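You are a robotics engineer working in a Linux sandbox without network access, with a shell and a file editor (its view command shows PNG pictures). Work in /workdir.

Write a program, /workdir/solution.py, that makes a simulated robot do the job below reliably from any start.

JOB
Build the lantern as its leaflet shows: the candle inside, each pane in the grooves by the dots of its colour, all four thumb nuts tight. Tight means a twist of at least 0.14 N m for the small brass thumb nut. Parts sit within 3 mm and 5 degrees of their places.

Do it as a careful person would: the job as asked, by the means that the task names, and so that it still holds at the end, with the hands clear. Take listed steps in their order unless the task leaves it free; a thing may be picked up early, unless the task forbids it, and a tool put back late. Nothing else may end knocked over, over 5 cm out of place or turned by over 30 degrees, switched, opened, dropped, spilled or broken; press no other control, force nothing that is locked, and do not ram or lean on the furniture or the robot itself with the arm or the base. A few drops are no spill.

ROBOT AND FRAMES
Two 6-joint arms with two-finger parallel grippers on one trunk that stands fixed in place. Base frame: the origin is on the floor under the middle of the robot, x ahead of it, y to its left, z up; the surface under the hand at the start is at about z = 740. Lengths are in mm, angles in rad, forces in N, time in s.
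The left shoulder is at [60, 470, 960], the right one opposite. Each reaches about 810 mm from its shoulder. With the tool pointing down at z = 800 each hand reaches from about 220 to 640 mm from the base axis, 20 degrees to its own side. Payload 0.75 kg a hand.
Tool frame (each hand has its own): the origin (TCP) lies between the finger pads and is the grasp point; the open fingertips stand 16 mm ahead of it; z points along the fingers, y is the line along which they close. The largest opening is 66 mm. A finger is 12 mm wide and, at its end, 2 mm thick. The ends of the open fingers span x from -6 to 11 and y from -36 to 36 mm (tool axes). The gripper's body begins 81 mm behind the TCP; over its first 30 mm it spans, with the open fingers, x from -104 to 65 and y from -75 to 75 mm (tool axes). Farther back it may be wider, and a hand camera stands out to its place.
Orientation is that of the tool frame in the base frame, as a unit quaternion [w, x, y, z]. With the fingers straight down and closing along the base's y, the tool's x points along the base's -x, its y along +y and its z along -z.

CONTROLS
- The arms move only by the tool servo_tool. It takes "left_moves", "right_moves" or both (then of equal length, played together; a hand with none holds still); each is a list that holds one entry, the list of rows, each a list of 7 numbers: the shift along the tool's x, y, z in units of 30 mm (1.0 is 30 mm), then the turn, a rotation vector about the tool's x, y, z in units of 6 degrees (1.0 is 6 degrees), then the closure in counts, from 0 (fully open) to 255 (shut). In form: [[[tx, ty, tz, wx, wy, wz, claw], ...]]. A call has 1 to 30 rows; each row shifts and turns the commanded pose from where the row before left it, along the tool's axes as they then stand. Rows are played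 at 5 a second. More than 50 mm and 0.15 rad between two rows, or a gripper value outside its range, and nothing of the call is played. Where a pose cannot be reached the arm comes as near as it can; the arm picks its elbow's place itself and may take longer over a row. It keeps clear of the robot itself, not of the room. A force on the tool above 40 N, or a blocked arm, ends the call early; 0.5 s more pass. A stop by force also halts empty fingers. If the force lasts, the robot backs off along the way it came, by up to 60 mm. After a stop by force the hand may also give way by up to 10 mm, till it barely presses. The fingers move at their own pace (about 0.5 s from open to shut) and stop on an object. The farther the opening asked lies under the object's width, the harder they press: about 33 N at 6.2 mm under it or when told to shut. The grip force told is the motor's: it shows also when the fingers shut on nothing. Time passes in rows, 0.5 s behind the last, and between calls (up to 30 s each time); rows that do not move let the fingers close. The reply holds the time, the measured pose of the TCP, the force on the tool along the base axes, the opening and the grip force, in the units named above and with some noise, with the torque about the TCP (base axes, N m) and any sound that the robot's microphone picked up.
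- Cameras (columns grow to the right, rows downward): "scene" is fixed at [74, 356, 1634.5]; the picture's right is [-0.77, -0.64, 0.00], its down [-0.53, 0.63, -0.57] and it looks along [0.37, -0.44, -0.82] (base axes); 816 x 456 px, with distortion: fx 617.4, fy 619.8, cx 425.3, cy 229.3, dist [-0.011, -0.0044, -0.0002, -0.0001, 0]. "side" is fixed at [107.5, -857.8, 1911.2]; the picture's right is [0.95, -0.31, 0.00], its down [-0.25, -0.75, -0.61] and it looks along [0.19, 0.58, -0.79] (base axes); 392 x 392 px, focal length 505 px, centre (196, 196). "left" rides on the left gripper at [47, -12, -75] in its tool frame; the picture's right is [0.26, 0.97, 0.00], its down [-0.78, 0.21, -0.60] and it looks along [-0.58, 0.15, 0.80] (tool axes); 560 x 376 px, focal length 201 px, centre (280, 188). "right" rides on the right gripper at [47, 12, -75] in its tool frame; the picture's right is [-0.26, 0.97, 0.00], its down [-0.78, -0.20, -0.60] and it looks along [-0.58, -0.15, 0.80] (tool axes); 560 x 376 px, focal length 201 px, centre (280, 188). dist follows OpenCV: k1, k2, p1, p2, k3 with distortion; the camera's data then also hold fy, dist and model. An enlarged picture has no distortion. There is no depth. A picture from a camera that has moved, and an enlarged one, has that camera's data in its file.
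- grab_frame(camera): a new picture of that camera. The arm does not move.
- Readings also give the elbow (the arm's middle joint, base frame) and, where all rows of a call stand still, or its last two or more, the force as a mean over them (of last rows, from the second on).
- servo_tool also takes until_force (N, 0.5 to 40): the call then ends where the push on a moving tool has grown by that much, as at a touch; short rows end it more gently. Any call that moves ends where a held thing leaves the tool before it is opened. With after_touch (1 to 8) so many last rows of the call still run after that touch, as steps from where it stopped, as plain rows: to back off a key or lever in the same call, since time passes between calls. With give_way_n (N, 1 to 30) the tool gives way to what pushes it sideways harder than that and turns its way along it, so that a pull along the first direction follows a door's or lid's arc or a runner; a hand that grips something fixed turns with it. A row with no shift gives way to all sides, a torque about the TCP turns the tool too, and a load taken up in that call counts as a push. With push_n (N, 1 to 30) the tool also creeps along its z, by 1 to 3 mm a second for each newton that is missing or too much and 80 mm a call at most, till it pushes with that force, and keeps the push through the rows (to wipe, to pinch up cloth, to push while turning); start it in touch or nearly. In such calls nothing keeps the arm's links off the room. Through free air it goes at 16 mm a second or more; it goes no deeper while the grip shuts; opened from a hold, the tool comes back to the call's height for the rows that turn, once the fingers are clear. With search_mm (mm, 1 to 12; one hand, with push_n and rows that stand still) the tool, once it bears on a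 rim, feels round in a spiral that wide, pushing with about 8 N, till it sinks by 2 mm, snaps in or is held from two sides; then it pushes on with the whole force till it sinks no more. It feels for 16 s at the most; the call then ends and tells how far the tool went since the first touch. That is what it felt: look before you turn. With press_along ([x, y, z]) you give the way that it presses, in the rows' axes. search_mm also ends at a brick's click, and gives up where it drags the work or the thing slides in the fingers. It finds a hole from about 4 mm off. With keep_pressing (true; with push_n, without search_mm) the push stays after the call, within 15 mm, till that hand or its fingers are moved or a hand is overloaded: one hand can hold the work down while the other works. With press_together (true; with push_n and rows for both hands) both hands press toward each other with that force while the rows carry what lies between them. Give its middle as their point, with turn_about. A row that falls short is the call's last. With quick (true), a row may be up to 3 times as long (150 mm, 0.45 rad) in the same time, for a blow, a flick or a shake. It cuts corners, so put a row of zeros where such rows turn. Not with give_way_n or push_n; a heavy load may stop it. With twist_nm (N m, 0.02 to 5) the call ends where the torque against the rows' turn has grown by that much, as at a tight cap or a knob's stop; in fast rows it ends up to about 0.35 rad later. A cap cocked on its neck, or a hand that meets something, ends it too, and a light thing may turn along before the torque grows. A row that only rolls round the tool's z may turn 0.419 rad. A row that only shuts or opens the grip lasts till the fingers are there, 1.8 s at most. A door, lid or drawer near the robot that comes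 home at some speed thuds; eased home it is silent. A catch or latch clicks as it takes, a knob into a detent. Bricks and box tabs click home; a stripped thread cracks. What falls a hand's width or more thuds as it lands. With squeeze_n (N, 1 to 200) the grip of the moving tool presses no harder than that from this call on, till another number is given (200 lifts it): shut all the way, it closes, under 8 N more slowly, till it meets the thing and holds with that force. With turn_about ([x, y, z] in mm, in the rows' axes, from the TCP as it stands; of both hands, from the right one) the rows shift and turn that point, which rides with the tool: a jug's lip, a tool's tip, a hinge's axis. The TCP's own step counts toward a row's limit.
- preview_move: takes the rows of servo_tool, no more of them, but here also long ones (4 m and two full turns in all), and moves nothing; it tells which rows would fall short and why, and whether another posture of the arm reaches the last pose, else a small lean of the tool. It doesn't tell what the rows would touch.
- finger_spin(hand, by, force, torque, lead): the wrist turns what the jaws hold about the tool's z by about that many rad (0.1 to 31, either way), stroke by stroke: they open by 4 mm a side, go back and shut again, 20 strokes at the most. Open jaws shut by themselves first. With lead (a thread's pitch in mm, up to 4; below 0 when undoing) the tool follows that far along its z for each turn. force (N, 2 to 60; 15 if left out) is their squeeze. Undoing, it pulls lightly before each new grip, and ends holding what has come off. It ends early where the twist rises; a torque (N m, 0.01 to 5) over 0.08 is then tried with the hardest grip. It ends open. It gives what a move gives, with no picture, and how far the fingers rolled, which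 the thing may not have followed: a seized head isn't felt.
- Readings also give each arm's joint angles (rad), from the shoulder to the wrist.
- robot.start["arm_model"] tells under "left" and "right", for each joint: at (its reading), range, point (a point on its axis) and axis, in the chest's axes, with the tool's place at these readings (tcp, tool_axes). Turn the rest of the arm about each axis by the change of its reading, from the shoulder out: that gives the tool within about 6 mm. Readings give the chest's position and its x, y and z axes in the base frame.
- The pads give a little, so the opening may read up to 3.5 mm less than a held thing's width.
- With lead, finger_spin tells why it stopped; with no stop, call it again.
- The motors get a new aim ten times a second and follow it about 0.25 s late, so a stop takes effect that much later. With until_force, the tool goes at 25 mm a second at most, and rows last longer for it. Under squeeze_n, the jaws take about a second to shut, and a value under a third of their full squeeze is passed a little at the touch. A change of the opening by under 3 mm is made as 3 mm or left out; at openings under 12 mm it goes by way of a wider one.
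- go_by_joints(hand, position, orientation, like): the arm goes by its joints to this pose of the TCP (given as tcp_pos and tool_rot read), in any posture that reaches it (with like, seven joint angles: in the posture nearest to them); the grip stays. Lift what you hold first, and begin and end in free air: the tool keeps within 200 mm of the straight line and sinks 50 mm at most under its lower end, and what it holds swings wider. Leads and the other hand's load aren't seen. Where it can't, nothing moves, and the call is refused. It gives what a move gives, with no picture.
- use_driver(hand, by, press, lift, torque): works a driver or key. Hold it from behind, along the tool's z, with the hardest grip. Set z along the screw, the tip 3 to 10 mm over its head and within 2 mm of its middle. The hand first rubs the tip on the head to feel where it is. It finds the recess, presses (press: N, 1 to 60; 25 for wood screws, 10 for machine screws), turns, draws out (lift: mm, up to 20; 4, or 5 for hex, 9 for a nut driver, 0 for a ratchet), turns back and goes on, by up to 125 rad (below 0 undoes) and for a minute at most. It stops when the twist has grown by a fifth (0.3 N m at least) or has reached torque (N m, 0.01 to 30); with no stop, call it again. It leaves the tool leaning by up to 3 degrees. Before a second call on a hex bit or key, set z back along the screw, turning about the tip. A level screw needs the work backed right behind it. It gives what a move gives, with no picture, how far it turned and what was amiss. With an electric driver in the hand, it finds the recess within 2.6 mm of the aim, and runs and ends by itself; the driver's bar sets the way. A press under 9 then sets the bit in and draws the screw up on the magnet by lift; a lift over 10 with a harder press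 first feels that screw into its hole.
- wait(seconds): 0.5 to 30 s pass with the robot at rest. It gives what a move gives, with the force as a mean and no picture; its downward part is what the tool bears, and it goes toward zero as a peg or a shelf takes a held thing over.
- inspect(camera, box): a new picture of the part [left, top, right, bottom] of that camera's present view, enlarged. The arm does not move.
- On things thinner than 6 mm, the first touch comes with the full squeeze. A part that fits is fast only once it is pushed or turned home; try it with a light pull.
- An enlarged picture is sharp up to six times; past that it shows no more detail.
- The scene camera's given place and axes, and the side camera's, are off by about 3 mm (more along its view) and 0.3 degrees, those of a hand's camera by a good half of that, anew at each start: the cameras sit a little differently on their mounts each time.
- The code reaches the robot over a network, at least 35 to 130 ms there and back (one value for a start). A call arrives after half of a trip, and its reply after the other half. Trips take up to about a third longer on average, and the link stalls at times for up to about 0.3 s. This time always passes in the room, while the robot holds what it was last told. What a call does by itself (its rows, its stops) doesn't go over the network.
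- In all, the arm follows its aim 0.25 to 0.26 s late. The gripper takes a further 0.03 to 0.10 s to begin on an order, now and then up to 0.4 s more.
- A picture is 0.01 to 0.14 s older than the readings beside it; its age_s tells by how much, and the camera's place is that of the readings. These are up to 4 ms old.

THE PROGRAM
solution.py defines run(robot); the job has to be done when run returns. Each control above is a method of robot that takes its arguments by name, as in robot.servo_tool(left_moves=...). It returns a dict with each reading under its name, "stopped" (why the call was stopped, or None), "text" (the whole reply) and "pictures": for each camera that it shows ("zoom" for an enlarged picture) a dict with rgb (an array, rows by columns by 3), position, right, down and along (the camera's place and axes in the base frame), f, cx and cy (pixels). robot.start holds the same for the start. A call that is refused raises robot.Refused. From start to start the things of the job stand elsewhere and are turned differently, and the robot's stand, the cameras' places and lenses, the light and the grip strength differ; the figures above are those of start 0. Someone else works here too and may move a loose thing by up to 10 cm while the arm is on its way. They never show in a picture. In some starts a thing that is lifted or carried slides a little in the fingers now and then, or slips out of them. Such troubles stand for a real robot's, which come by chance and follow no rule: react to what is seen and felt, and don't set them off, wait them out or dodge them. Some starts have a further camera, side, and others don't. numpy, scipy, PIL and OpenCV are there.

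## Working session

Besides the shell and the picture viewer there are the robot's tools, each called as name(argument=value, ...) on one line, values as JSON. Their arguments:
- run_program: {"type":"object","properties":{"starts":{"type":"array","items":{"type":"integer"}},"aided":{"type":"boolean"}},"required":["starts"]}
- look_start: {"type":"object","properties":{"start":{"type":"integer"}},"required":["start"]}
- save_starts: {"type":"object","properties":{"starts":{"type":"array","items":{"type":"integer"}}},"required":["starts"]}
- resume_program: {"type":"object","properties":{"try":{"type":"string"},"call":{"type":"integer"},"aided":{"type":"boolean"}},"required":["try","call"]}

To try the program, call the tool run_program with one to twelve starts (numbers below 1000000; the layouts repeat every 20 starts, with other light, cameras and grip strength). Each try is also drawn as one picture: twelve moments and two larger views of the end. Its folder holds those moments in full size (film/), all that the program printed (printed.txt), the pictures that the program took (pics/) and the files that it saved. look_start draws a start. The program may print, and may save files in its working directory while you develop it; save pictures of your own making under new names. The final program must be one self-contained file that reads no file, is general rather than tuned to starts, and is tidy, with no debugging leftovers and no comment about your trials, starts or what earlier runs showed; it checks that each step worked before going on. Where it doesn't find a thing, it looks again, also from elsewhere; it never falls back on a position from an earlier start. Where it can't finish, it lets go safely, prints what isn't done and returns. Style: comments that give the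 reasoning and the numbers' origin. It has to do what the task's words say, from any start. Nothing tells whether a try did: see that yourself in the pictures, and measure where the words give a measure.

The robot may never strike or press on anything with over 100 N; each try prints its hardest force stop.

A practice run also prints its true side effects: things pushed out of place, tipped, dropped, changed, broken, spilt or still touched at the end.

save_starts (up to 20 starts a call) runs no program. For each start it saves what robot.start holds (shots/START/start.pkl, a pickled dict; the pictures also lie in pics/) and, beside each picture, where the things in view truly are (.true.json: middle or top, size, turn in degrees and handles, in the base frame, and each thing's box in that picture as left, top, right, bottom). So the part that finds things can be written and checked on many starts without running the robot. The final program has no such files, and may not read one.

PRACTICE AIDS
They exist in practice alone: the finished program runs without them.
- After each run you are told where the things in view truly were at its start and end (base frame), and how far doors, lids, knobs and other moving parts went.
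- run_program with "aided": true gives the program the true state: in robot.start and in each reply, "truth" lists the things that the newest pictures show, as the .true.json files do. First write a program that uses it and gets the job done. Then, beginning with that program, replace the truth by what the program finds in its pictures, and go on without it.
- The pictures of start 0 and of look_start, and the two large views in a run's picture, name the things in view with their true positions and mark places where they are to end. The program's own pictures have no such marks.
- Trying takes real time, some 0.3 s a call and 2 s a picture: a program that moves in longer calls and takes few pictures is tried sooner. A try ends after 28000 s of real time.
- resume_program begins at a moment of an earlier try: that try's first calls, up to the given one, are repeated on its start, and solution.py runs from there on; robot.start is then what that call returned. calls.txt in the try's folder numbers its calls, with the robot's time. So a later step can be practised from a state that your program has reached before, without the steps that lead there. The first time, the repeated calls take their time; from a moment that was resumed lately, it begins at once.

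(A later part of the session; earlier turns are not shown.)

```bash
cd /workdir && cat src/p1_geometry.py src/p1b_kit.py
```

```text
import itertools
from dataclasses import dataclass

import cv2
import numpy as np
from scipy import ndimage
from scipy.optimize import least_squares
from scipy.spatial import ConvexHull
from scipy.spatial.transform import Rotation

# ----------------------------------------------------------------------------
# Poses are 4 x 4 matrices; lengths are in mm, angles in rad unless named deg.
# ----------------------------------------------------------------------------

UP = np.array([0.0, 0.0, 1.0])
POINTING_DOWN = np.diag([-1.0, 1.0, -1.0])


class Trouble(Exception):
    """A step did not work; the text says what was seen or felt."""


def turn(vector):
    return cv2.Rodrigues(np.asarray(vector, float))[0]


def turn_vector(matrix):
    return Rotation.from_matrix(matrix[:3, :3]).as_rotvec()


def about_z(angle):
    return turn(UP * angle)


def frame(position=(0, 0, 0), axes=None):
    pose = np.eye(4)
    pose[:3, 3] = position
    if axes is not None:
        pose[:3, :3] = axes
    return pose


def upright(x, y, z, yaw=0.0):
    return frame((x, y, z), about_z(yaw))


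def inverse(pose):
    return frame(-pose[:3, 3] @ pose[:3, :3], pose[:3, :3].T)


def apply(pose, points):
    return np.asarray(points, float) @ pose[:3, :3].T + pose[:3, 3]


def nudged(pose, step):
    """The pose shifted by step[:3] and turned by step[3:], in its own axes."""
    return pose @ frame(step[:3], turn(step[3:]))


def raised(pose, height):
    return frame(UP * height) @ pose


def yaw_of(pose):
    return np.arctan2(pose[1, 0], pose[0, 0])


def lean_of(pose):
    return np.arccos(np.clip(pose[2, 2], -1, 1))


def norm(vectors):
    return np.linalg.norm(vectors, axis=-1)


def unit(vectors):
    return vectors / np.maximum(norm(vectors), 1e-9)[..., None]


def bearing(vector):
    return np.arctan2(vector[1], vector[0])


def wrapped(angle, period=2 * np.pi):
    return (angle + period / 2) % period - period / 2


def angle_about(axis, a, b):
    """The turn about an axis that takes the direction of a to that of b."""
    return np.arctan2(axis @ np.cross(a, b), a @ b - (a @ axis) * (b @ axis))


def tool_axes(heading, tilt=0.0):
    """Fingers down, then tilted towards the heading; the camera trails."""
    return about_z(heading) @ turn((0, -tilt, 0)) @ POINTING_DOWN


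def between(a, b, share):
    axes = turn(turn_vector(b[:3, :3] @ a[:3, :3].T) * share) @ a[:3, :3]
    return frame(a[:3, 3] + share * (b[:3, 3] - a[:3, 3]), axes)


def corners(low, high):
    return np.array(list(itertools.product(*zip(low, high))), float)


def circle(radius, z=0.0, count=48):
    angles = np.arange(count) * 2 * np.pi / count
    return np.c_[radius * np.cos(angles), radius * np.sin(angles), np.full(count, z)]


def turned_shape(*rings):
    """Points on a round body from its (radius, height) pairs."""
    return np.vstack([circle(radius, z, 32) for radius, z in rings])


class Solid:
    """A convex body: the planes of its faces, and points along its edges."""

    def __init__(self, points):
        hull = ConvexHull(points)
        self.planes = np.unique(hull.equations.round(4), axis=0)
        edges = {tuple(sorted(pair)) for face in hull.simplices for pair in itertools.combinations(face, 2)}
        self.points = np.unique(np.vstack([
            np.linspace(points[a], points[b], int(norm(points[a] - points[b]) / 7) + 2)
            for a, b in edges]).round(1), axis=0)
        self.middle = self.points.mean(axis=0)
        self.radius = norm(self.points - self.middle).max()

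    def distance(self, points):
        """Never more than the true distance; below zero inside."""
        return (points @ self.planes[:, :3].T + self.planes[:, 3]).max(axis=-1)

    def hides(self, eye, points, margin):
        """Which of the points lie behind or in the body, seen from the eye."""
        start = self.planes[:, :3] @ eye + self.planes[:, 3] - margin
        rate = (points - eye) @ self.planes[:, :3].T + 1e-9
        enters = np.where(rate < 0, -start / rate, 0).max(axis=1)
        leaves = np.where(rate > 0, -start / rate, 1).min(axis=1)
        return np.maximum(enters, 0) < np.minimum(leaves, 1)


def gap_between(a, pose_a, b, pose_b):
    relative = inverse(pose_b) @ pose_a
    return min(b.distance(apply(relative, a.points)).min(),
               a.distance(apply(inverse(relative), b.points)).min())


# ----------------------------------------------------------------------------
# The kit, as measured in enlarged pictures
# ----------------------------------------------------------------------------

TABLE = 740.0
BASE_TOP = TABLE + 22
ROD_TOP = TABLE + 144
HOLDER_TOP = TABLE + 26
RODS = np.array([(47, 47, 0), (-47, 47, 0), (-47, -47, 0), (47, -47, 0)], float)
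SIDE_COLOURS = ("yellow", "blue", "green", "red")   # at the base's +x, +y, -x and -y
POST_LENGTH, PANE_HEIGHT, ROOF_PLATE = 108.0, 103.0, 10.0
POST_POCKET, CANDLE_POCKET, PANE_SLOT = 4.0, 4.0, 0.0


def four_ways(points):
    """The points, and the same turned by one, two and three right angles."""
    return np.vstack([np.asarray(points, float) @ about_z(k * np.pi / 2).T for k in range(4)])


def border_dots():
    """125 gold dots, evenly spread along a square of 126 mm with 3 mm corners."""
    straight, dots = 120, []
    quarter = straight + 1.5 * np.pi
    for k in range(125):
        side, way = divmod(k * 4 * quarter / 125, quarter)
        arc = max(way - straight, 0) / 3
        spot = (60 + 3 * np.cos(arc), min(way, straight) - 60 + 3 * np.sin(arc), 1.2)
        dots.append(about_z(side * np.pi / 2) @ spot)
    return dots


# A dot is (x, y, radius). SIDE_DOTS has the eight coloured ones of each side of the base.
SIDE_DOTS = four_ways([(35, 0, 5.2)] + [(55.5, 9.5 * k, 5 - 0.65 * abs(k))
                                        for k in range(-3, 4)]).reshape(4, 8, 3)
BASE_DOTS = np.vstack([circle(25.5, 1.5, 28), *SIDE_DOTS, border_dots()])
TEAL_DOTS = circle(38, 6.3, 16)[1::2]
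ROOF_DOTS = np.vstack([TEAL_DOTS] + [circle(out, radius, 8) for out, radius in
                                     ((23.6, 5.0), (36.2, 2.2), (41.6, 3.0), (47.2, 2.1))])
FLAT = (1, 1, 0)


def post_marks():
    """Edges inside a post's outline, as (point, direction, normal of the face it is on)."""
    marks = [((9, y, z), UP, (1, 0, 0)) for y in (-1.85, 1.85) for z in np.linspace(8, 100, 16)]
    marks += [(point, np.cross(UP, point), UP) for point in circle(2.9, POST_LENGTH - 1.3, 24)[:6]]
    return four_ways(np.reshape(marks, (-1, 3))).reshape(-1, 3, 3)


def block(x, y, bottom, top, at=(0, 0, 0)):
    """A box of the given half widths."""
    return Solid(corners((-x, -y, bottom), (x, y, top)) + at)


def drum(radius, bottom, top):
    return Solid(np.vstack([circle(radius * 1.04, z, 12) for z in (bottom, top)]))


@dataclass(eq=False)
class Kind:
    """A kind of part. It is measured by its painted dots if it has them, else by its outline."""
    name: str
    count: int
    level: float            # height of its frame's origin as it is laid out
    period: float           # the turn after which it looks the same; 0 if it is round
    shape: np.ndarray       # points whose hull is its outline
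    solids: list            # what the hands keep clear of
    cues: list              # colours, each with points of the part that show it
    score: float = 0.22     # least score of its cues, and least share of its outline that must show:
    share: float = 0.5      # each lies between what true parts and chance patterns reach
    width: float = 0.0      # where it is gripped
    hold: tuple = (0, 0)    # the height of the gripped point, and how far ahead of the TCP that lies
    holder: Solid = None    # the piece of holder that it stands in
    dots: np.ndarray = None
    marks: np.ndarray = None


def pane_kind(colour):
    return Kind(
        f"{colour} pane", 1, TABLE + 6, np.pi, width=3.0, hold=(93, 0),
        shape=np.vstack([corners((-41, -1.5, 2.5), (41, 1.5, 100.5)),
                         corners((-39.5, -1.2, 0), (39.5, 1.2, PANE_HEIGHT))]),
        solids=[block(41, 1.5, 0, PANE_HEIGHT)], holder=block(50, 25, -6, 20),
        cues=[(colour, [(x, 0, 100) for x in range(-38, 39, 19)]),
              (colour, [(x, 0, z) for x in (-37, 37) for z in (50, 70, 88)]),
              ("no " + colour, [(x, 0, 110) for x in range(-44, 45, 22)] + [(-47, 0, 100), (47, 0, 100)])])


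PANES = {colour: pane_kind(colour) for colour in SIDE_COLOURS}
# The frames of the base and the roof lie in their painted faces, all others at the part's foot.
BASE = Kind(
    "base", 1, BASE_TOP, 2 * np.pi, width=5.0, hold=(45, 4), dots=BASE_DOTS,
    shape=corners((-66, -66, -22), (66, 66, 0)),
    solids=[block(66, 66, -22, 0)] + [block(2.5, 2.5, 0, ROD_TOP - BASE_TOP, rod) for rod in RODS],
    cues=[*zip(SIDE_COLOURS, SIDE_DOTS * FLAT), ("black", four_ways([(10, 10, 0), (38, 22, 0)]))])
ROOF = Kind(
    "roof", 1, TABLE + ROOF_PLATE, np.pi / 2, score=0.12, width=24.0, hold=(8, 12), dots=ROOF_DOTS,
    shape=corners((-66, -66, -ROOF_PLATE), (66, 66, 0)),
    solids=[block(66, 66, -ROOF_PLATE, 0), drum(12, 0, 28)],
    cues=[("teal", np.vstack([TEAL_DOTS * 0.88, TEAL_DOTS * 1.12]) * FLAT),
          ("black", four_ways([(56, 56, 0), (56, 38, 0), (38, 56, 0)]))])
POST = Kind(
    "post", 4, TABLE + 6, np.pi / 2, share=0.6, width=18.0, hold=(78, 0), marks=post_marks(),
    shape=np.vstack([corners((-9, -9, 2.5), (9, 9, 105.5)), corners((-8.3, -8.3, 0), (8.3, 8.3, POST_LENGTH))]),
    solids=[block(9, 9, 0, POST_LENGTH)], holder=block(33, 33, -6, 20),
    cues=[("brown", four_ways([(6, 6, 106)])), ("brown", four_ways([(6, 6, 26), (6, 6, 66)])),
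          ("no brown", four_ways([(15, 9, 112), (15, -9, 112)])), ("no brown", four_ways([(17, 12, 21), (17, -12, 21)]))])
NUT = Kind(
    "nut", 4, TABLE, 0, score=0.58, share=0.3, width=20.0, hold=(5.5, 13),
    shape=turned_shape((9.9, 0), (9.9, 10.7), (7.5, 13.3), (4.5, 15.2), (1, 16)),
    solids=[drum(10, 0, 16)],
    cues=[("brass", np.vstack([circle(7, 8, 8), circle(3, 8, 4)])), *[("no brass", circle(17, 8, 12))] * 2])
CANDLE = Kind(
    "candle", 1, TABLE, 0, score=0.55, share=0.38, width=38.0, hold=(13, 12),
    shape=turned_shape((19, 0), (19, 23.3), (18.3, 24)),
    solids=[drum(19, 0, 23), block(4, 4, 23, 42)],
    cues=[("white", circle(15, 22, 12)), *[("no white", circle(31, 14, 12))] * 2])
# Of the leaflet only the foot's line is looked for. The sheet leans back by over 25 degrees.
LEAFLET = Kind(
    "leaflet", 1, TABLE, 2 * np.pi, score=0.55, shape=None,
    solids=[Solid(np.vstack([corners((0, -350, 0), (200, 350, 0)), corners((130, -350, 280), (200, 350, 280))]))],
    cues=[("white", [(2, y, 5) for y in range(-120, 121, 20)]),
          ("no white", [(-5, y, 0) for y in range(-120, 121, 20)]),
          ("white", [(x, y, 2.5 * x) for x in (15, 30) for y in (-100, 0, 100)])])
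KINDS = [ROOF, *PANES.values(), POST, CANDLE, NUT, LEAFLET]     # what is looked for beside the base


# ----------------------------------------------------------------------------
# The gripper, in the tool's frame, as seen by the other hand's camera
# ----------------------------------------------------------------------------

FINGER = Solid(np.vstack([corners((-6, 0, 16), (9, 2, 16)), corners((-29, 3, -45), (29, 29, -45)),
                          corners((-22, 3, -73), (22, 29, -73))]))
PALM = [Solid(corners(low, high)) for low, high in (
    ((-25, -78, -97), (25, 78, -73)),       # rail
    ((20, -26, -93), (66, 26, -70)),        # camera
    ((-120, -32, -140), (30, 32, -96)),     # motor and rear bracket
    ((-45, -45, -240), (45, 45, -140)))]    # wrist
MIRRORED = np.diag([1.0, -1, 1, 1])


def fingers_at(tool, opening):
    return [(FINGER, tool @ side @ frame((0, opening / 2, 0))) for side in (np.eye(4), MIRRORED)]
```

```bash
cd /workdir && cat src/p3_arm.py
```

```text
# ----------------------------------------------------------------------------
# The arms
# ----------------------------------------------------------------------------

JOINTS = [0, 1, 3, 4, 5, 6]     # the readings list a third joint that never moves
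FULL_OPENING = 66.0
WRIST_TO_TCP = 200.0
# A joint that has slid stops this far off its aim (reading less aim), first
# when it turned forwards, then backwards. These are only starting values; each
# arm learns its own. The shoulder's are for a wrist 450 mm out.
USUAL_LAG = np.array([[-4, 1, -2, -3, -3, -5], [4, 41, 12, 3, 3, 5]]) * 1e-3
# A sticking joint lands about this far from where it is sent.
LANDING_SCATTER = np.array([1.2, 3.0, 2.5, 3.5, 3.5, 3.5]) * 1e-3
JOINT_SETS = [list(s) for n in range(1, 7) for s in itertools.combinations(range(6), n)]


class Arm:
    """One arm: its calibrated model, and moves that allow for its friction.

    q holds the motors' angles as read, aim those last ordered. The true pose
    follows from q, the joints' zero errors and how the shoulder sits on the trunk.
    """

    def __init__(self, robot, side):
        self.robot, self.side = robot, side
        self.sign = 1 if side == "left" else -1
        model = robot.start["arm_model"][side]
        chest = np.array(robot.start["chest position"]).round()
        self.rest = np.array(model["at"])[JOINTS]
        self.limits = np.array(model["range"])[JOINTS]
        self.pivots = np.array(model["point"])[JOINTS] + chest
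        self.axes = unit(np.array(model["axis"])[JOINTS])
        axes = Rotation.from_matrix(np.array(model["tool_axes"]).T).as_matrix()
        self.rest_pose = frame(np.array(model["tcp"]) + chest, axes)
        self.given_mount = inverse(self.rest_pose) @ camera_pose(robot.start["pictures"][side])
        self.errors = np.zeros(18)  # six each for the joints' zeros, the shoulder and the camera's mount
        self.lag = USUAL_LAG.copy()
        self.q = self.rest.copy()
        self.aim = self.rest.copy()
        self.opening = FULL_OPENING
        self.thing = None           # what it holds
        self.read(robot.start)

    # --- model ---

    def chain(self, q):
        """The tool's pose by the maker's model, and its Jacobian."""
        pose, axes, pivots = np.eye(4), [], []
        for axis, pivot, angle in zip(self.axes, self.pivots, q - self.rest):
            axes.append(pose[:3, :3] @ axis)
            pivots.append(apply(pose, pivot))
            rotation = turn(axis * angle)
            pose = pose @ frame(pivot - rotation @ pivot, rotation)
        pose = pose @ self.rest_pose
        return pose, np.vstack([np.cross(axes, pose[:3, 3] - np.array(pivots)).T, np.array(axes).T])

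    @property
    def seat(self):
        return nudged(frame(self.pivots[1]), self.errors[6:12]) @ frame(-self.pivots[1])

    def pose_at(self, q):
        return self.seat @ self.chain(q + self.errors[:6])[0]

    @property
    def pose(self):
        return self.pose_at(self.q)

    @property
    def mount(self):
        return nudged(self.given_mount, self.errors[12:])

    @property
    def shoulder(self):
        return self.pivots[1] + self.errors[6:9]

    def angles_for(self, pose, bend=None, stretch=596.0):
        """Motor angles for a true pose, or None where it is out of reach.

        bend is the sign of the wrist's pitch. The stretched arm is 606 mm
        long from shoulder to wrist; close to that it can't be steered. Within
        120 mm of the waist's axis the wrist would meet the arm's own foot.
        """
        bend = bend or np.sign(self.q[4])
        shoulder, elbow, wrist = self.pivots[1], self.pivots[2], self.pivots[4]
        change = inverse(self.seat) @ pose @ inverse(self.rest_pose)
        goal = apply(change, wrist) - shoulder
        upper, fore = elbow - shoulder, wrist - elbow
        if norm(goal) > stretch or norm(goal[:2]) < 120:
            return None
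        d = np.zeros(6)
        d[0] = angle_about(self.axes[0], wrist - shoulder, goal)
        cosine = (goal @ goal - upper @ upper - fore @ fore) / (2 * norm(upper) * norm(fore))
        d[2] = np.arccos(cosine) - angle_about(self.axes[2], upper, fore)
        swing, fold = turn(self.axes[0] * d[0]), turn(self.axes[2] * d[2])
        d[1] = angle_about(self.axes[1], upper + fold @ fore, swing.T @ goal)
        left_over = (swing @ turn(self.axes[1] * d[1]) @ fold).T @ change[:3, :3]
        roll, pitch, spin = self.axes[3:]
        along = left_over @ spin
        d[4] = (bend * np.arccos(np.clip(roll @ along, -1, 1))
                - angle_about(pitch, roll, spin))
        d[3] = angle_about(roll, turn(pitch * d[4]) @ spin, along)
        d[5] = turn_vector((turn(roll * d[3]) @ turn(pitch * d[4])).T @ left_over) @ spin
        q = wrapped(self.rest + d - self.errors[:6])
        inside = (q > self.limits[:, 0] + 0.08) & (q < self.limits[:, 1] - 0.08)
        # With a straight wrist the two roll joints line up and can't be told apart.
        return q if inside.all() and abs(q[4]) > 0.2 else None

    def angles_read(self, pose, near, turn_noise):
        """Motor angles from a reported pose, which is finer than the joint readings."""
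        weight = np.r_[np.full(3, 1 / 0.05), np.full(3, 1 / turn_noise)]
        q = near.copy()
        for _ in range(3):
            now, jacobian = self.chain(q)
            miss = np.r_[pose[:3, 3] - now[:3, 3], turn_vector(pose[:3, :3] @ now[:3, :3].T)]
            q += np.linalg.lstsq(np.vstack([jacobian * weight[:, None], np.eye(6) / 0.002]),
                                 np.r_[miss * weight, (near - q) / 0.002], rcond=None)[0]
        return q

    # --- talking to the robot ---

    def read(self, reply):
        w, x, y, z = reply[self.side + "_tool_rot"]
        pose = frame(reply[self.side + "_tcp_pos"], Rotation.from_quat([x, y, z, w]).as_matrix())
        self.q = self.angles_read(pose, np.array(reply[self.side + "_joint angles"])[JOINTS], 8e-4)
        self.width = reply[self.side + "_gripper_width"]
        self.reply = reply
        return reply

    def send(self, aims, **options):
        """Play motor aims, one a row, split where a step is too long for a row."""
        rows, last = [], self.chain(self.aim)[0]
        closure = float(np.clip(255 * (1 - self.opening / FULL_OPENING), 0, 255))
        for aim in aims:
            step = inverse(last) @ self.chain(aim)[0]
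            parts = int(max(norm(step[:3, 3]) / 46, norm(turn_vector(step)) / 0.14)) + 1
            for k in range(1, parts + 1):
                pose = self.chain(self.aim + (aim - self.aim) * k / parts)[0]
                step, last = inverse(last) @ pose, pose
                rows.append([*map(float, step[:3, 3] / 30),
                             *map(float, turn_vector(step) / np.radians(6)), closure])
            self.aim = aim
        for first in range(0, len(rows), 30):
            moves = {self.side + "_moves": [rows[first:first + 30]]}
            reply = self.read(self.robot.servo_tool(**moves, **options))
            if reply["stopped"]:
                self.forget_aim()
                raise Trouble(f"the {self.side} arm was stopped: {reply['stopped']}")

    def forget_aim(self):
        """After the robot has set its own aim, take that to lie mid-way in the friction band."""
        self.aim = self.q - self.lag.mean(axis=0) * self.load(self.q)

    def relax(self):
        """Stop pushing: friction then holds every joint where it is."""
        self.send([self.q - self.lag.mean(axis=0) * self.load(self.q)] * 2)

    def go_by_joints(self, q):
        """A free-air move that may change the wrist's posture; it also makes the aim known."""
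        aim = q - self.lag.mean(axis=0) * self.load(q)
        pose = self.chain(aim)[0]
        x, y, z, w = map(float, Rotation.from_matrix(pose[:3, :3]).as_quat())
        self.read(self.robot.go_by_joints(
            hand=self.side, position=[float(v) for v in pose[:3, 3]], orientation=[w, x, y, z],
            like=[float(v) for v in np.insert(aim, 2, 0)]))
        self.aim = aim

    # --- moves ---

    def load(self, q):
        """The shoulder's sag and friction grow with how far out the hand is."""
        out = norm((self.chain(q)[0][:3, 3] - self.pivots[1])[:2])
        return np.array([1, out / 450, 1, 1, 1, 1])

    def follow(self, path, learn=True, **options):
        """Run along motor angles, leading each joint by the lag of its direction."""
        if path is None or any(q is None for q in path):
            raise Trouble(f"the {self.side} arm can't reach that far")
        aims, aim, at = [], self.aim, self.q.copy()
        backwards, moved = np.zeros(6, int), np.zeros(6, bool)
        for q in path:
            moves = abs(q - at) > 0.002
            backwards[moves] = (q < at)[moves]
            lead = self.lag[backwards, range(6)] * self.load(q)
            moved |= moves
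            at[moves] = q[moves]
            aim = np.where(moved, q - lead, aim)
            aims.append(aim)
        before = self.q
        self.send(aims, **options)
        if learn:
            self.learn(moved & (abs(self.q - before) > 0.003), backwards, 0.5)

    def learn(self, joints, backwards, rate):
        seen = (self.q - self.aim) / self.load(self.q)
        for j in np.flatnonzero(joints):
            self.lag[backwards[j], j] += rate * (seen[j] - self.lag[backwards[j], j])

    def line_to(self, goal, speed=150.0, start=None, bend=None):
        """Motor angles along a straight line, eased at both ends; None if out of reach."""
        start = self.pose if start is None else start
        rows = max(norm(goal[:3, 3] - start[:3, 3]) / (speed / 5),
                   norm(turn_vector(goal[:3, :3] @ start[:3, :3].T)) / 0.11)
        path = [self.angles_for(between(start, goal, share), bend, 603) for share in eased(rows)]
        return path if is_smooth(path) else None

    def move(self, goal, speed=150.0, **options):
        path = self.line_to(goal, speed)
        if path is None:
            raise Trouble(f"the {self.side} arm can't reach {goal[:3, 3].round()}")
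        self.follow(path + path[-1:], **options)

    def swing(self, a, b, speed=220.0):
        """Motor angles along an even turn of all joints."""
        way = norm(self.pose_at(b)[:3, 3] - self.pose_at(a)[:3, 3])
        rows = max(way / (speed / 5), abs(b - a)[:5].max() / 0.12, abs(b - a)[5] / 0.135)
        return [a + share * (b - a) for share in eased(rows)]

    def swing_to(self, q):
        self.follow(self.swing(self.q, q) + [q])

    def column(self, pose, shift, bend, row=32):
        """Motor angles from a pose along a mostly upward shift, drawn in where the arm is too short."""
        path = []
        for share in [0, *eased(norm(shift) / row)] if norm(shift) > 1 else [0]:
            step = frame(share * shift) @ pose
            wrist = apply(step, (0, 0, -WRIST_TO_TCP)) - self.shoulder
            too_far = max(norm(wrist[:2]) - np.sqrt(601 ** 2 - wrist[2] ** 2), 0)
            path.append(self.angles_for(frame(-unit(wrist * FLAT) * too_far) @ step, bend, 603))
        return path if is_smooth(path) else None

    def miss(self, goal, tip):
        """How far a point riding with the tool, and the tool's turn, are from the goal."""
        pose = self.pose
        return np.r_[apply(goal, tip) - apply(pose, tip),
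                     turn_vector(goal[:3, :3] @ pose[:3, :3].T)]

    def trim(self, goal, tip=(0, 0, 0), across=1.0, height=1.5, lean_deg=0.8, yaw_deg=0.8, tries=14):
        """Bring the tip within the given tolerances of its goal; tells whether it got there.

        Every joint that is moved lands a little off, so each try moves just
        the set of joints that promises the smallest miss; friction holds the rest.
        """
        weight = 1 / np.r_[across, across, height, np.radians([lean_deg, lean_deg, yaw_deg])]
        for _ in range(tries):
            miss = self.miss(goal, tip) * weight
            if max(norm(miss[:2]), abs(miss[2]), norm(miss[3:5]), abs(miss[5])) < 1:
                return True
            pose, jacobian = self.chain(self.q + self.errors[:6])
            jacobian[:3] += np.cross(jacobian[3:].T, pose[:3, :3] @ tip).T
            jacobian *= weight[:, None]
            scatter = (norm(jacobian.T) * LANDING_SCATTER) ** 2
            options = []
            for joints in JOINT_SETS:
                columns = jacobian[:, joints]
                step = np.linalg.solve(columns.T @ columns + np.eye(len(joints)) * 50, columns.T @ miss)
                cost = norm(miss - columns @ step) ** 2 + 0.5 * scatter[joints].sum()
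                options.append((cost, joints, step))
            _, joints, step = min(options, key=lambda option: option[0])
            change = np.zeros(6)
            change[joints] = step
            self.creep(change)
        return False

    def creep(self, change):
        """One small step of some joints. One that still sticks is led harder next time."""
        moves, backwards, before = change != 0, (change < 0).astype(int), self.q
        lead = self.lag[backwards, range(6)] * self.load(self.q)
        aim = np.where(moves, self.q + change - lead, self.aim)
        self.send([aim, aim])
        slid = (self.q - before) * np.sign(change) > 0.001
        self.learn(moves & slid, backwards, 0.6)
        for j in np.flatnonzero(moves & ~slid):
            self.lag[backwards[j], j] -= np.sign(change[j]) * max(abs(change[j]), 0.002)

    def set_fingers(self, opening, squeeze=200):
        self.opening = opening
        self.send([self.aim] * (2 if squeeze == 200 else 5), squeeze_n=squeeze)

    # --- camera ---

    def look(self, points=None, margin=1.15):
        """A picture from the hand, enlarged to take in the given points."""
        given = self.robot.start["pictures"][self.side]
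        box = None
        if points is not None:
            box = View(given, self.pose @ self.mount).box_round(points, margin)
        if box is None:
            picture = self.robot.grab_frame(camera=self.side)["pictures"][self.side]
        else:
            picture = self.robot.inspect(camera=self.side, box=box)["pictures"]["zoom"]
        self.q = self.angles_read(camera_pose(picture) @ inverse(self.given_mount), self.q, 1e-4)
        return View(picture, self.pose @ self.mount, self)


def is_smooth(path):
    return all(q is not None for q in path) and not (abs(np.diff(path, axis=0)) > 0.6).any()


def eased(rows):
    """Shares of a way for about so many full-speed rows, with a soft start and end."""
    count = int(np.ceil(rows)) + (2 if rows > 2 else 0) or 1
    speeds = np.minimum(np.minimum(np.arange(count) + 1, count - np.arange(count)), 3)
    return np.cumsum(speeds) / speeds.sum()
```

```bash
cd /workdir && cat src/p2_view.py src/p4_calibrate.py
```

```text
# ----------------------------------------------------------------------------
# Pictures
# ----------------------------------------------------------------------------

def camera_pose(picture):
    axes = np.array([picture["right"], picture["down"], picture["along"]]).T
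    return frame(picture["position"], Rotation.from_matrix(axes).as_matrix())


class View:
    """A picture with the pose of its camera and, for a hand's, the state of that arm."""

    def __init__(self, picture, camera, arm=None):
        self.rgb, self.camera, self.f = picture["rgb"], camera, picture["f"]
        # The given centre counts from a pixel's corner, OpenCV from its middle.
        self.lens = np.array([[self.f, 0, picture["cx"] - 0.5],
                              [0, picture.get("fy", self.f), picture["cy"] - 0.5], [0, 0, 1]])
        self.size = np.array(self.rgb.shape[1::-1])
        self.side = arm and arm.side
        if arm:
            self.q, self.tool, self.width = arm.q.copy(), arm.pose, arm.width

    def project(self, points):
        seen = apply(inverse(self.camera), points) @ self.lens.T
        return seen[..., :2] / np.maximum(seen[..., 2:], 1.0)

    def shows(self, pixels, border=0):
        return ((pixels > border) & (pixels < self.size - 1 - border)).all(axis=-1)

    def sees(self, points, others=()):
        """Which points are in the picture and hidden by neither the fingers nor the other solids."""
        seen = self.shows(self.project(points), 4)
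        for solid, pose in [*(fingers_at(self.tool, self.width) if self.side else ()), *others]:
            back = inverse(pose)
            seen &= ~solid.hides(apply(back, self.camera[:3, 3]), apply(back, points), 1.0)
        return seen

    def scale_at(self, point):
        """Pixels a mm."""
        return self.f / max(apply(inverse(self.camera), point)[2], 1.0)

    def box_round(self, points, margin):
        """The box to enlarge so that the points fill the picture; None for all of it."""
        pixels = np.clip(self.project(points), 0, self.size)
        low, high = pixels.min(axis=0), pixels.max(axis=0)
        share = max(((high - low) / self.size).max() * margin, 1 / 6)   # sharp up to six times
        if share > 0.92:
            return None
        half = self.size * share / 2
        middle = np.clip((low + high) / 2, half, self.size - half)
        return [int(round(v)) for v in np.r_[middle - half, middle + half]]

    def plan(self, plane, half, scale, image=None):
        """The picture as it lies on a plane's x and y, and the map from there back to pixels."""
        to_mm = np.array([[1 / scale, 0, -half], [0, 1 / scale, -half], [0, 0, 1]])
        back = self.lens @ (inverse(self.camera) @ plane)[:3, [0, 1, 3]] @ to_mm
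        count = int(2 * half * scale) + 1
        flat = cv2.warpPerspective(self.rgb if image is None else image, back, (count, count),
                                   flags=cv2.WARP_INVERSE_MAP | cv2.INTER_LINEAR)
        grid = np.arange(count)
        flat[back[2, 0] * grid + back[2, 1] * grid[:, None] + back[2, 2] < 10] = 0   # behind the lens
        return flat, back


def colour_map(rgb, colour):
    """How clearly each pixel has a named colour, from 0 to 1.

    Hues are ratios of the channels, with room for the cameras' colour casts.
    Brightness is taken against the lit table, as the exposure varies.
    """
    r, g, b = np.moveaxis(rgb.astype(np.float32) + 8, -1, 0)
    wood = (r > 1.1 * g) & (r < 1.6 * g) & (b < 0.7 * g) & (b > 0.45 * g) & (r > 90)
    light = np.maximum(r, g) / (np.percentile(r[wood], 60) if wood.mean() > 0.03 else 160)
    tests = {
        "red": lambda: [(r - 1.9 * np.maximum(g, b)) / r * 3, (r - 40) / 10],
        "green": lambda: [(g - 1.25 * np.maximum(r, b)) / g * 4],
        "blue": lambda: [(b - 1.35 * np.maximum(r, g)) / b * 4],
        "yellow": lambda: [(g - 2.4 * b) / g * 4, (g / r - 0.68) * 15],
        "teal": lambda: [(np.minimum(g, b) - 1.4 * r) / g * 5],
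        "brass": lambda: [(g * g / (r * b) - 1.45) * 4, (r / g - 0.85) * 10],
        "white": lambda: [(b / np.maximum(r, g) - 0.6) * 8, (light - 0.5) * 8],
        "black": lambda: [(0.42 - light) * 10, (b / r - 0.6) * 6],
        "brown": lambda: [(0.6 - light) * 8, (r / g - 1.08) * 12],
    }[colour]()
    return np.prod(np.clip(tests, 0, 1), axis=0, dtype=np.float32)


def spot(kind, view, middle, half, yaws=None, count=1):
    """Where within a square on the table a picture shows the cues of a kind: [(score, pose)].

    The score is the product of the cues' shares, so every cue has to be there.
    """
    scale = float(np.clip(50 / half, 0.4, 1))
    shown = np.ones(view.rgb.shape[:2], np.float32)
    for solid, pose in fingers_at(view.tool, view.width) if view.side else ():
        cv2.fillConvexPoly(shown, cv2.convexHull(view.project(apply(pose, solid.points)).astype(np.int32)), 0)
    blur = 0.6 / scale * view.scale_at((*middle[:2], kind.level))
    maps = []
    for colour, _ in kind.cues:
        there = colour_map(view.rgb, colour.split()[-1])
        maps.append(cv2.GaussianBlur((1 - there if colour.startswith("no ") else there) * shown, (0, 0), blur))
    if yaws is None:
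        yaws = np.arange(0, kind.period or 0.01, 0.3 if kind is POST else 0.06)
    scores = []
    for yaw in yaws:
        stand = upright(*middle[:2], kind.level, yaw)
        means = [np.mean([view.plan(frame(point), half, scale, image)[0] for point in apply(stand, points)], axis=0)
                 for image, (_, points) in zip(maps, kind.cues)]
        scores.append(np.prod(means, axis=0))
    best, turned, found = np.max(scores, axis=0), np.argmax(scores, axis=0), []
    for _ in range(count):
        row, column = np.unravel_index(best.argmax(), best.shape)
        x, y = np.array([column, row]) / scale - half + middle[:2]
        found.append((float(best[row, column]), upright(x, y, kind.level, yaws[turned[row, column]])))
        cv2.circle(best, (int(column), int(row)), int(19 * scale), 0, -1)
    return found


def draw_dots(dots, half, scale):
    """Dots as a picture to match."""
    count = int(2 * half * scale) + 1
    image = np.zeros((count, count), np.uint8)
    for x, y, radius in dots:
        centre = np.round((np.array([x, y]) + half) * scale * 16).astype(int)
        cv2.circle(image, tuple(centre), int(radius * scale * 16), 255, -1, cv2.LINE_AA, 4)
    return image.astype(np.float32) / 255


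def peak_shift(a, b, c):
    """Where the top of a parabola through three neighbours lies."""
    return 0.5 * (a - c) / np.minimum(a - 2 * b + c, -1e-9)


def match_dots(view, pose, dots, chosen, search):
    """Find the chosen painted dots within so many mm of where the pose puts them."""
    half, scale = 78, 4
    flat, back = view.plan(pose, half, scale, view.rgb.max(axis=2).astype(np.float32))
    blur = max(0.7, 0.6 * scale / view.scale_at(pose[:3, 3]))
    model = cv2.GaussianBlur(draw_dots(dots, half, scale), (0, 0), blur)
    points, pixels, m = [], [], int(search * scale)
    for x, y, radius in dots[chosen]:
        place = (np.array([x, y]) + half) * scale
        (u, v), w = place.round().astype(int), int((radius + 1.3) * scale)
        score = cv2.matchTemplate(flat[v - w - m:v + w + m + 1, u - w - m:u + w + m + 1],
                                  model[v - w:v + w + 1, u - w:u + w + 1], cv2.TM_CCOEFF_NORMED)
        row, column = np.unravel_index(score.argmax(), score.shape)
        if score[row, column] > 0.8 and 0 < min(row, column) and max(row, column) < 2 * m:
            place += [column - m + peak_shift(*score[row, column - 1:column + 2]),
                      row - m + peak_shift(*score[row - 1:row + 2, column])]
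            pixel = back @ [*place, 1]
            points.append((x, y, 0))
            pixels.append(pixel[:2] / pixel[2])
    return np.reshape(points, (-1, 3)), np.reshape(pixels, (-1, 2))


def fit_dots(view, pose, dots, least=25):
    """The pose of a painted face from its dots: (pose, points, pixels), or None.

    The large dots go first, as the small ones stand too close for a wide search.
    """
    for search, smallest in ((4.5, 2.9), (3, 2.9), (2, 1.4), (1.5, 0), (1, 0)):
        points, pixels = match_dots(view, pose, dots, dots[:, 2] > smallest, search)
        if len(points) < 6:
            return None
        fit = least_squares(lambda step: (view.project(apply(nudged(pose, step), points)) - pixels).ravel(),
                            np.zeros(6), loss="soft_l1", f_scale=0.3, x_scale=[1, 1, 1, .01, .01, .01])
        pose = nudged(pose, fit.x)
    good = norm(fit.fun.reshape(-1, 2)) < 0.7
    return (pose, points[good], pixels[good]) if good.sum() >= least else None


def outline(view, pose, kind, others, count=160):
    """Visible points on a part's outline and marks, in its own frame, and their normals in the picture."""
    shape = kind.shape
    pixels = view.project(apply(pose, shape))
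    first = cv2.convexHull(pixels.astype(np.float32), returnPoints=False)[:, 0]
    second = np.roll(first, -1)
    sides = pixels[second] - pixels[first]
    ends = np.r_[0, np.cumsum(norm(sides))]
    side, share = np.divmod(np.interp((np.arange(count) + 0.5) / count * ends[-1], ends, range(len(ends))), 1)
    side = side.astype(int)
    points = shape[first[side]] + share[:, None] * (shape[second[side]] - shape[first[side]])
    along = sides[side]
    if kind.marks is not None:
        at, way, face = kind.marks.transpose(1, 0, 2)
        facing = (unit(apply(inverse(pose), view.camera[:3, 3]) - at) * face).sum(axis=1) > 0.15
        at, way = at[facing], way[facing]
        points = np.vstack([points, at])
        along = np.vstack([along, view.project(apply(pose, at + 0.1 * way)) - view.project(apply(pose, at))])
    seen = view.sees(apply(pose, points), others)
    return points[seen], (unit(along)[:, ::-1] * (1, -1))[seen]


def edge_maps(view):
    """For 12 directions, how clearly the colour changes along it at each pixel.

    A value of 1 is a few times the picture's own grain and wood texture.
    """
    image = cv2.GaussianBlur(np.sqrt(view.rgb.astype(np.float32)), (0, 0), 1.2)
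    dx, dy = cv2.Sobel(image, -1, 1, 0), cv2.Sobel(image, -1, 0, 1)
    xx, xy, yy = (dx * dx).sum(axis=2), (dx * dy).sum(axis=2), (dy * dy).sum(axis=2)
    grain = 3 * np.sqrt(np.median(xx + yy)) + 0.2
    angles = np.arange(12) * np.pi / 12
    along = np.array([np.sqrt(np.maximum(c * c * xx + 2 * c * s * xy + s * s * yy, 0))
                      for c, s in zip(np.cos(angles), np.sin(angles))], np.float32)
    return np.maximum(along - np.roll(along, 6, axis=0), 0) / np.float32(grain)


def direction_of(normals):
    return np.round(np.arctan2(normals[:, 1], normals[:, 0]) * 12 / np.pi).astype(int) % 12


def fit_outline(view, pose, kind, spread, pivot=None, others=()):
    """Fit a part's outline to the picture's edges: (pose, share of the outline that was found).

    spread tells how far the pose may be off, as shifts and turns in the axes
    of the pivot, which is the part's own frame if left out. A random search
    that narrows in three rounds comes first, then least squares.
    """
    pivot = pose if pivot is None else pivot
    held, spread, maps = inverse(pivot) @ pose, np.maximum(spread, 1e-6), edge_maps(view)
    scale, chance = view.scale_at(apply(pose, kind.shape.mean(axis=0))), np.random.default_rng(0)
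    best = np.zeros((1, 6))
    for count, wide, blur in ((8000, 1, 0.8), (3000, 0.25, 0.45), (2000, 0.08, 0.25)):
        points, normals = outline(view, nudged(pivot, best[0]) @ held, kind, others)
        if len(points) < 25:
            return pose, 0.0
        soft = np.array([cv2.GaussianBlur(m / (m + 1), (0, 0), max(blur * scale, 0.7)) for m in maps])
        soft[:, [0, -1]] = soft[:, :, [0, -1]] = 0
        steps = best[np.arange(count) % len(best)] + chance.normal(size=(count, 6)) * spread * wide
        moved = apply(held, points) @ Rotation.from_rotvec(steps[:, 3:]).inv().as_matrix() + steps[:, None, :3]
        pixels = np.clip(view.project(apply(pivot, moved)).round(), 0, view.size - 1).astype(int)
        score = soft[direction_of(normals), pixels[..., 1], pixels[..., 0]].mean(axis=1)
        best = steps[np.argsort(-score * (1 - 0.01 * norm(steps / spread) ** 2))[:40]]
    step = best[0]
    for reach in (0.8, 0.5, 0.3):
        points, normals = outline(view, nudged(pivot, step) @ held, kind, others)
        if len(points) < 25:
            return pose, 0.0
        pixels = view.project(apply(nudged(pivot, step) @ held, points))
        offsets = np.linspace(-1, 1, 21) * max(reach * scale, 2)
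        across = pixels[:, None] + normals[:, None] * offsets[:, None]
        layers = np.broadcast_to(direction_of(normals)[:, None], across.shape[:2])
        profile = ndimage.map_coordinates(maps, [layers, across[..., 1], across[..., 0]], order=1)
        top = profile.argmax(axis=1)
        strength = profile.max(axis=1) * (top % 20 > 0)
        edges, weight = pixels + normals * offsets[top, None], np.sqrt(strength / (strength + 1))

        def misses(trial):
            off = ((view.project(apply(nudged(pivot, trial) @ held, points)) - edges) * normals).sum(axis=1)
            return np.r_[off * weight, trial / spread]

        fit = least_squares(misses, step, loss="soft_l1", x_scale=spread)
        step = fit.x
    found = (abs(fit.fun[:-6]) < max(0.25 * scale, 1) * weight) & (strength > 0.4)
    return nudged(pivot, step) @ held, found.mean()


# ----------------------------------------------------------------------------
# Finding the base, and calibrating the arms on its dots
# ----------------------------------------------------------------------------

def settle_on_rows(view, pose):
    """Correct a rough pose of the base by the middles of its coloured dots.

    An uncalibrated camera sees the base tilted by some degrees, which is
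    more than the match of single dots can bridge.
    """
    half, scale = 80, 2
    for _ in range(2):
        flat, back = view.plan(pose, half, scale)
        points, pixels = [], []
        for side, colour in enumerate(SIDE_COLOURS):
            found = colour_map(flat, colour)
            for group in np.split(SIDE_DOTS[side], [1]):
                mask = cv2.GaussianBlur(draw_dots(group, half, scale), (0, 0), 1.5)
                score = cv2.matchTemplate(np.pad(found, 16), mask, cv2.TM_CCORR) / mask.sum()
                row, column = np.unravel_index(score.argmax(), score.shape)
                if score[row, column] > 0.15:
                    x, y = group[len(group) // 2][:2]
                    pixel = back @ [(x + half) * scale + column - 16, (y + half) * scale + row - 16, 1]
                    points.append((x, y, 0))
                    pixels.append(pixel[:2] / pixel[2])
        if len(points) >= 5:
            pose = nudged(pose, least_squares(
                lambda step: np.r_[(view.project(apply(nudged(pose, step), points)) - pixels).ravel(),
                                   step[2] / 15, step[3:5] / 0.06],
                np.zeros(6), loss="soft_l1", x_scale=[1, 1, 1, .01, .01, .01]).x)
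    return pose


def sight_base(view, guess, search=0):
    """The base's pose in a view, with the dots that gave it; None if it isn't there."""
    if search:
        guess = settle_on_rows(view, spot(BASE, view, guess[:3, 3], search)[0][1])
    return fit_dots(view, guess, BASE_DOTS, least=40)


# Spread of the errors before calibration: the joints' zeros, the shoulder's
# shift and turn, and the camera's shift and turn on its mount.
ERROR_SPREAD = np.repeat([0.05, 0.05, 8.0, 0.01, 1.8, 0.003], 3)
# How well one sighting gives the camera's pose (mm and rad), the arm's own unsteadiness included.
SIGHTING_NOISE = np.r_[np.full(3, 0.25), np.full(3, 0.001)]


def sighting_miss(arm, q, seen, base):
    """How far the base as seen from the camera lies from where it stands."""
    miss = inverse(base) @ arm.pose_at(q) @ arm.mount @ seen
    return np.r_[miss[:3, 3], turn_vector(miss)] / SIGHTING_NOISE


def calibrate(arms, sightings, stands):
    """Fit the arms' errors and the base's stands to all sightings; returns the stands.

    A sighting is (arm, q, the base in the camera's frame, number of its stand).
    """
    def unpack(x):
        for k, arm in enumerate(arms):
            arm.errors = x[18 * k:18 * k + 18].copy()
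        return [upright(a, b, BASE_TOP, yaw) for a, b, yaw in x[18 * len(arms):].reshape(-1, 3)]

    def misses(x):
        bases = unpack(x)
        return np.concatenate([sighting_miss(arm, q, seen, bases[k]) for arm, q, seen, k in sightings]
                              + [arm.errors / ERROR_SPREAD for arm in arms])

    start = np.concatenate([arm.errors for arm in arms] + [[*s[:2, 3], yaw_of(s)] for s in stands])
    return unpack(least_squares(misses, start, x_scale="jac", loss="soft_l1", f_scale=3, max_nfev=30).x)


def calibration_poses(arm, base, count):
    """Motor angles that show the base in as different postures as possible.

    The hand stays 90 mm over the rods and on the robot's side of the base,
    well away from the leaflet behind it.
    """
    chance, middle, candidates = np.random.default_rng(0), base[:3, 3], []
    given = arm.robot.start["pictures"][arm.side]
    for _ in range(4000):
        place = middle + (chance.uniform(-240, -20), arm.sign * chance.uniform(-40, 300), 0)
        place[2] = chance.uniform(ROD_TOP + 90, ROD_TOP + 170)
        way = middle - place
        tilt = np.clip(np.arctan2(norm(way[:2]), -way[2]) - chance.uniform(0.1, 0.6), 0, 0.8)
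        axes = tool_axes(bearing(way) + chance.uniform(-0.5, 0.5), tilt) @ about_z(chance.uniform(-2, 2))
        pose = frame(place, axes)
        # The fingers begin about 170 rows down in the picture.
        pixels = View(given, pose @ arm.mount).project(apply(base, RODS * 1.35))
        if (place[0] < 200 or norm(way) > 370 or pixels.min() < 15
                or pixels[:, 0].max() > 545 or pixels[:, 1].max() > 185):
            continue
        q = arm.angles_for(pose, 1, 590)
        if q is not None and q[4] > 0.5 and abs(q[3]) < 1.2:
            candidates.append(q)
        if len(candidates) == 60:
            break
    if len(candidates) < count:
        raise Trouble(f"the {arm.side} hand can't get a view of the base")

    def information(q):
        seen, errors, rows = inverse(arm.pose_at(q) @ arm.mount) @ base, arm.errors, []
        for step in np.diag(ERROR_SPREAD * 1e-3):
            arm.errors = errors + step
            rows.append(sighting_miss(arm, q, seen, base) * 1e3)
        arm.errors = errors
        return np.array(rows) @ np.array(rows).T

    gains, known, chosen = [information(q) for q in candidates], np.eye(18), []
    for _ in range(count):
        k = max(range(len(gains)), key=lambda k: np.linalg.slogdet(known + gains[k])[1])
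        known = known + gains.pop(k)
        chosen.append(candidates.pop(k))
    # The steepest view goes first: it is the one that the uncalibrated arm spoils least.
    steepest = max(chosen + candidates, key=lambda q: unit((arm.pose_at(q) @ arm.mount)[:3, 3] - middle)[2])
    return [steepest] + sorted(chosen, key=lambda q: q[5])
```

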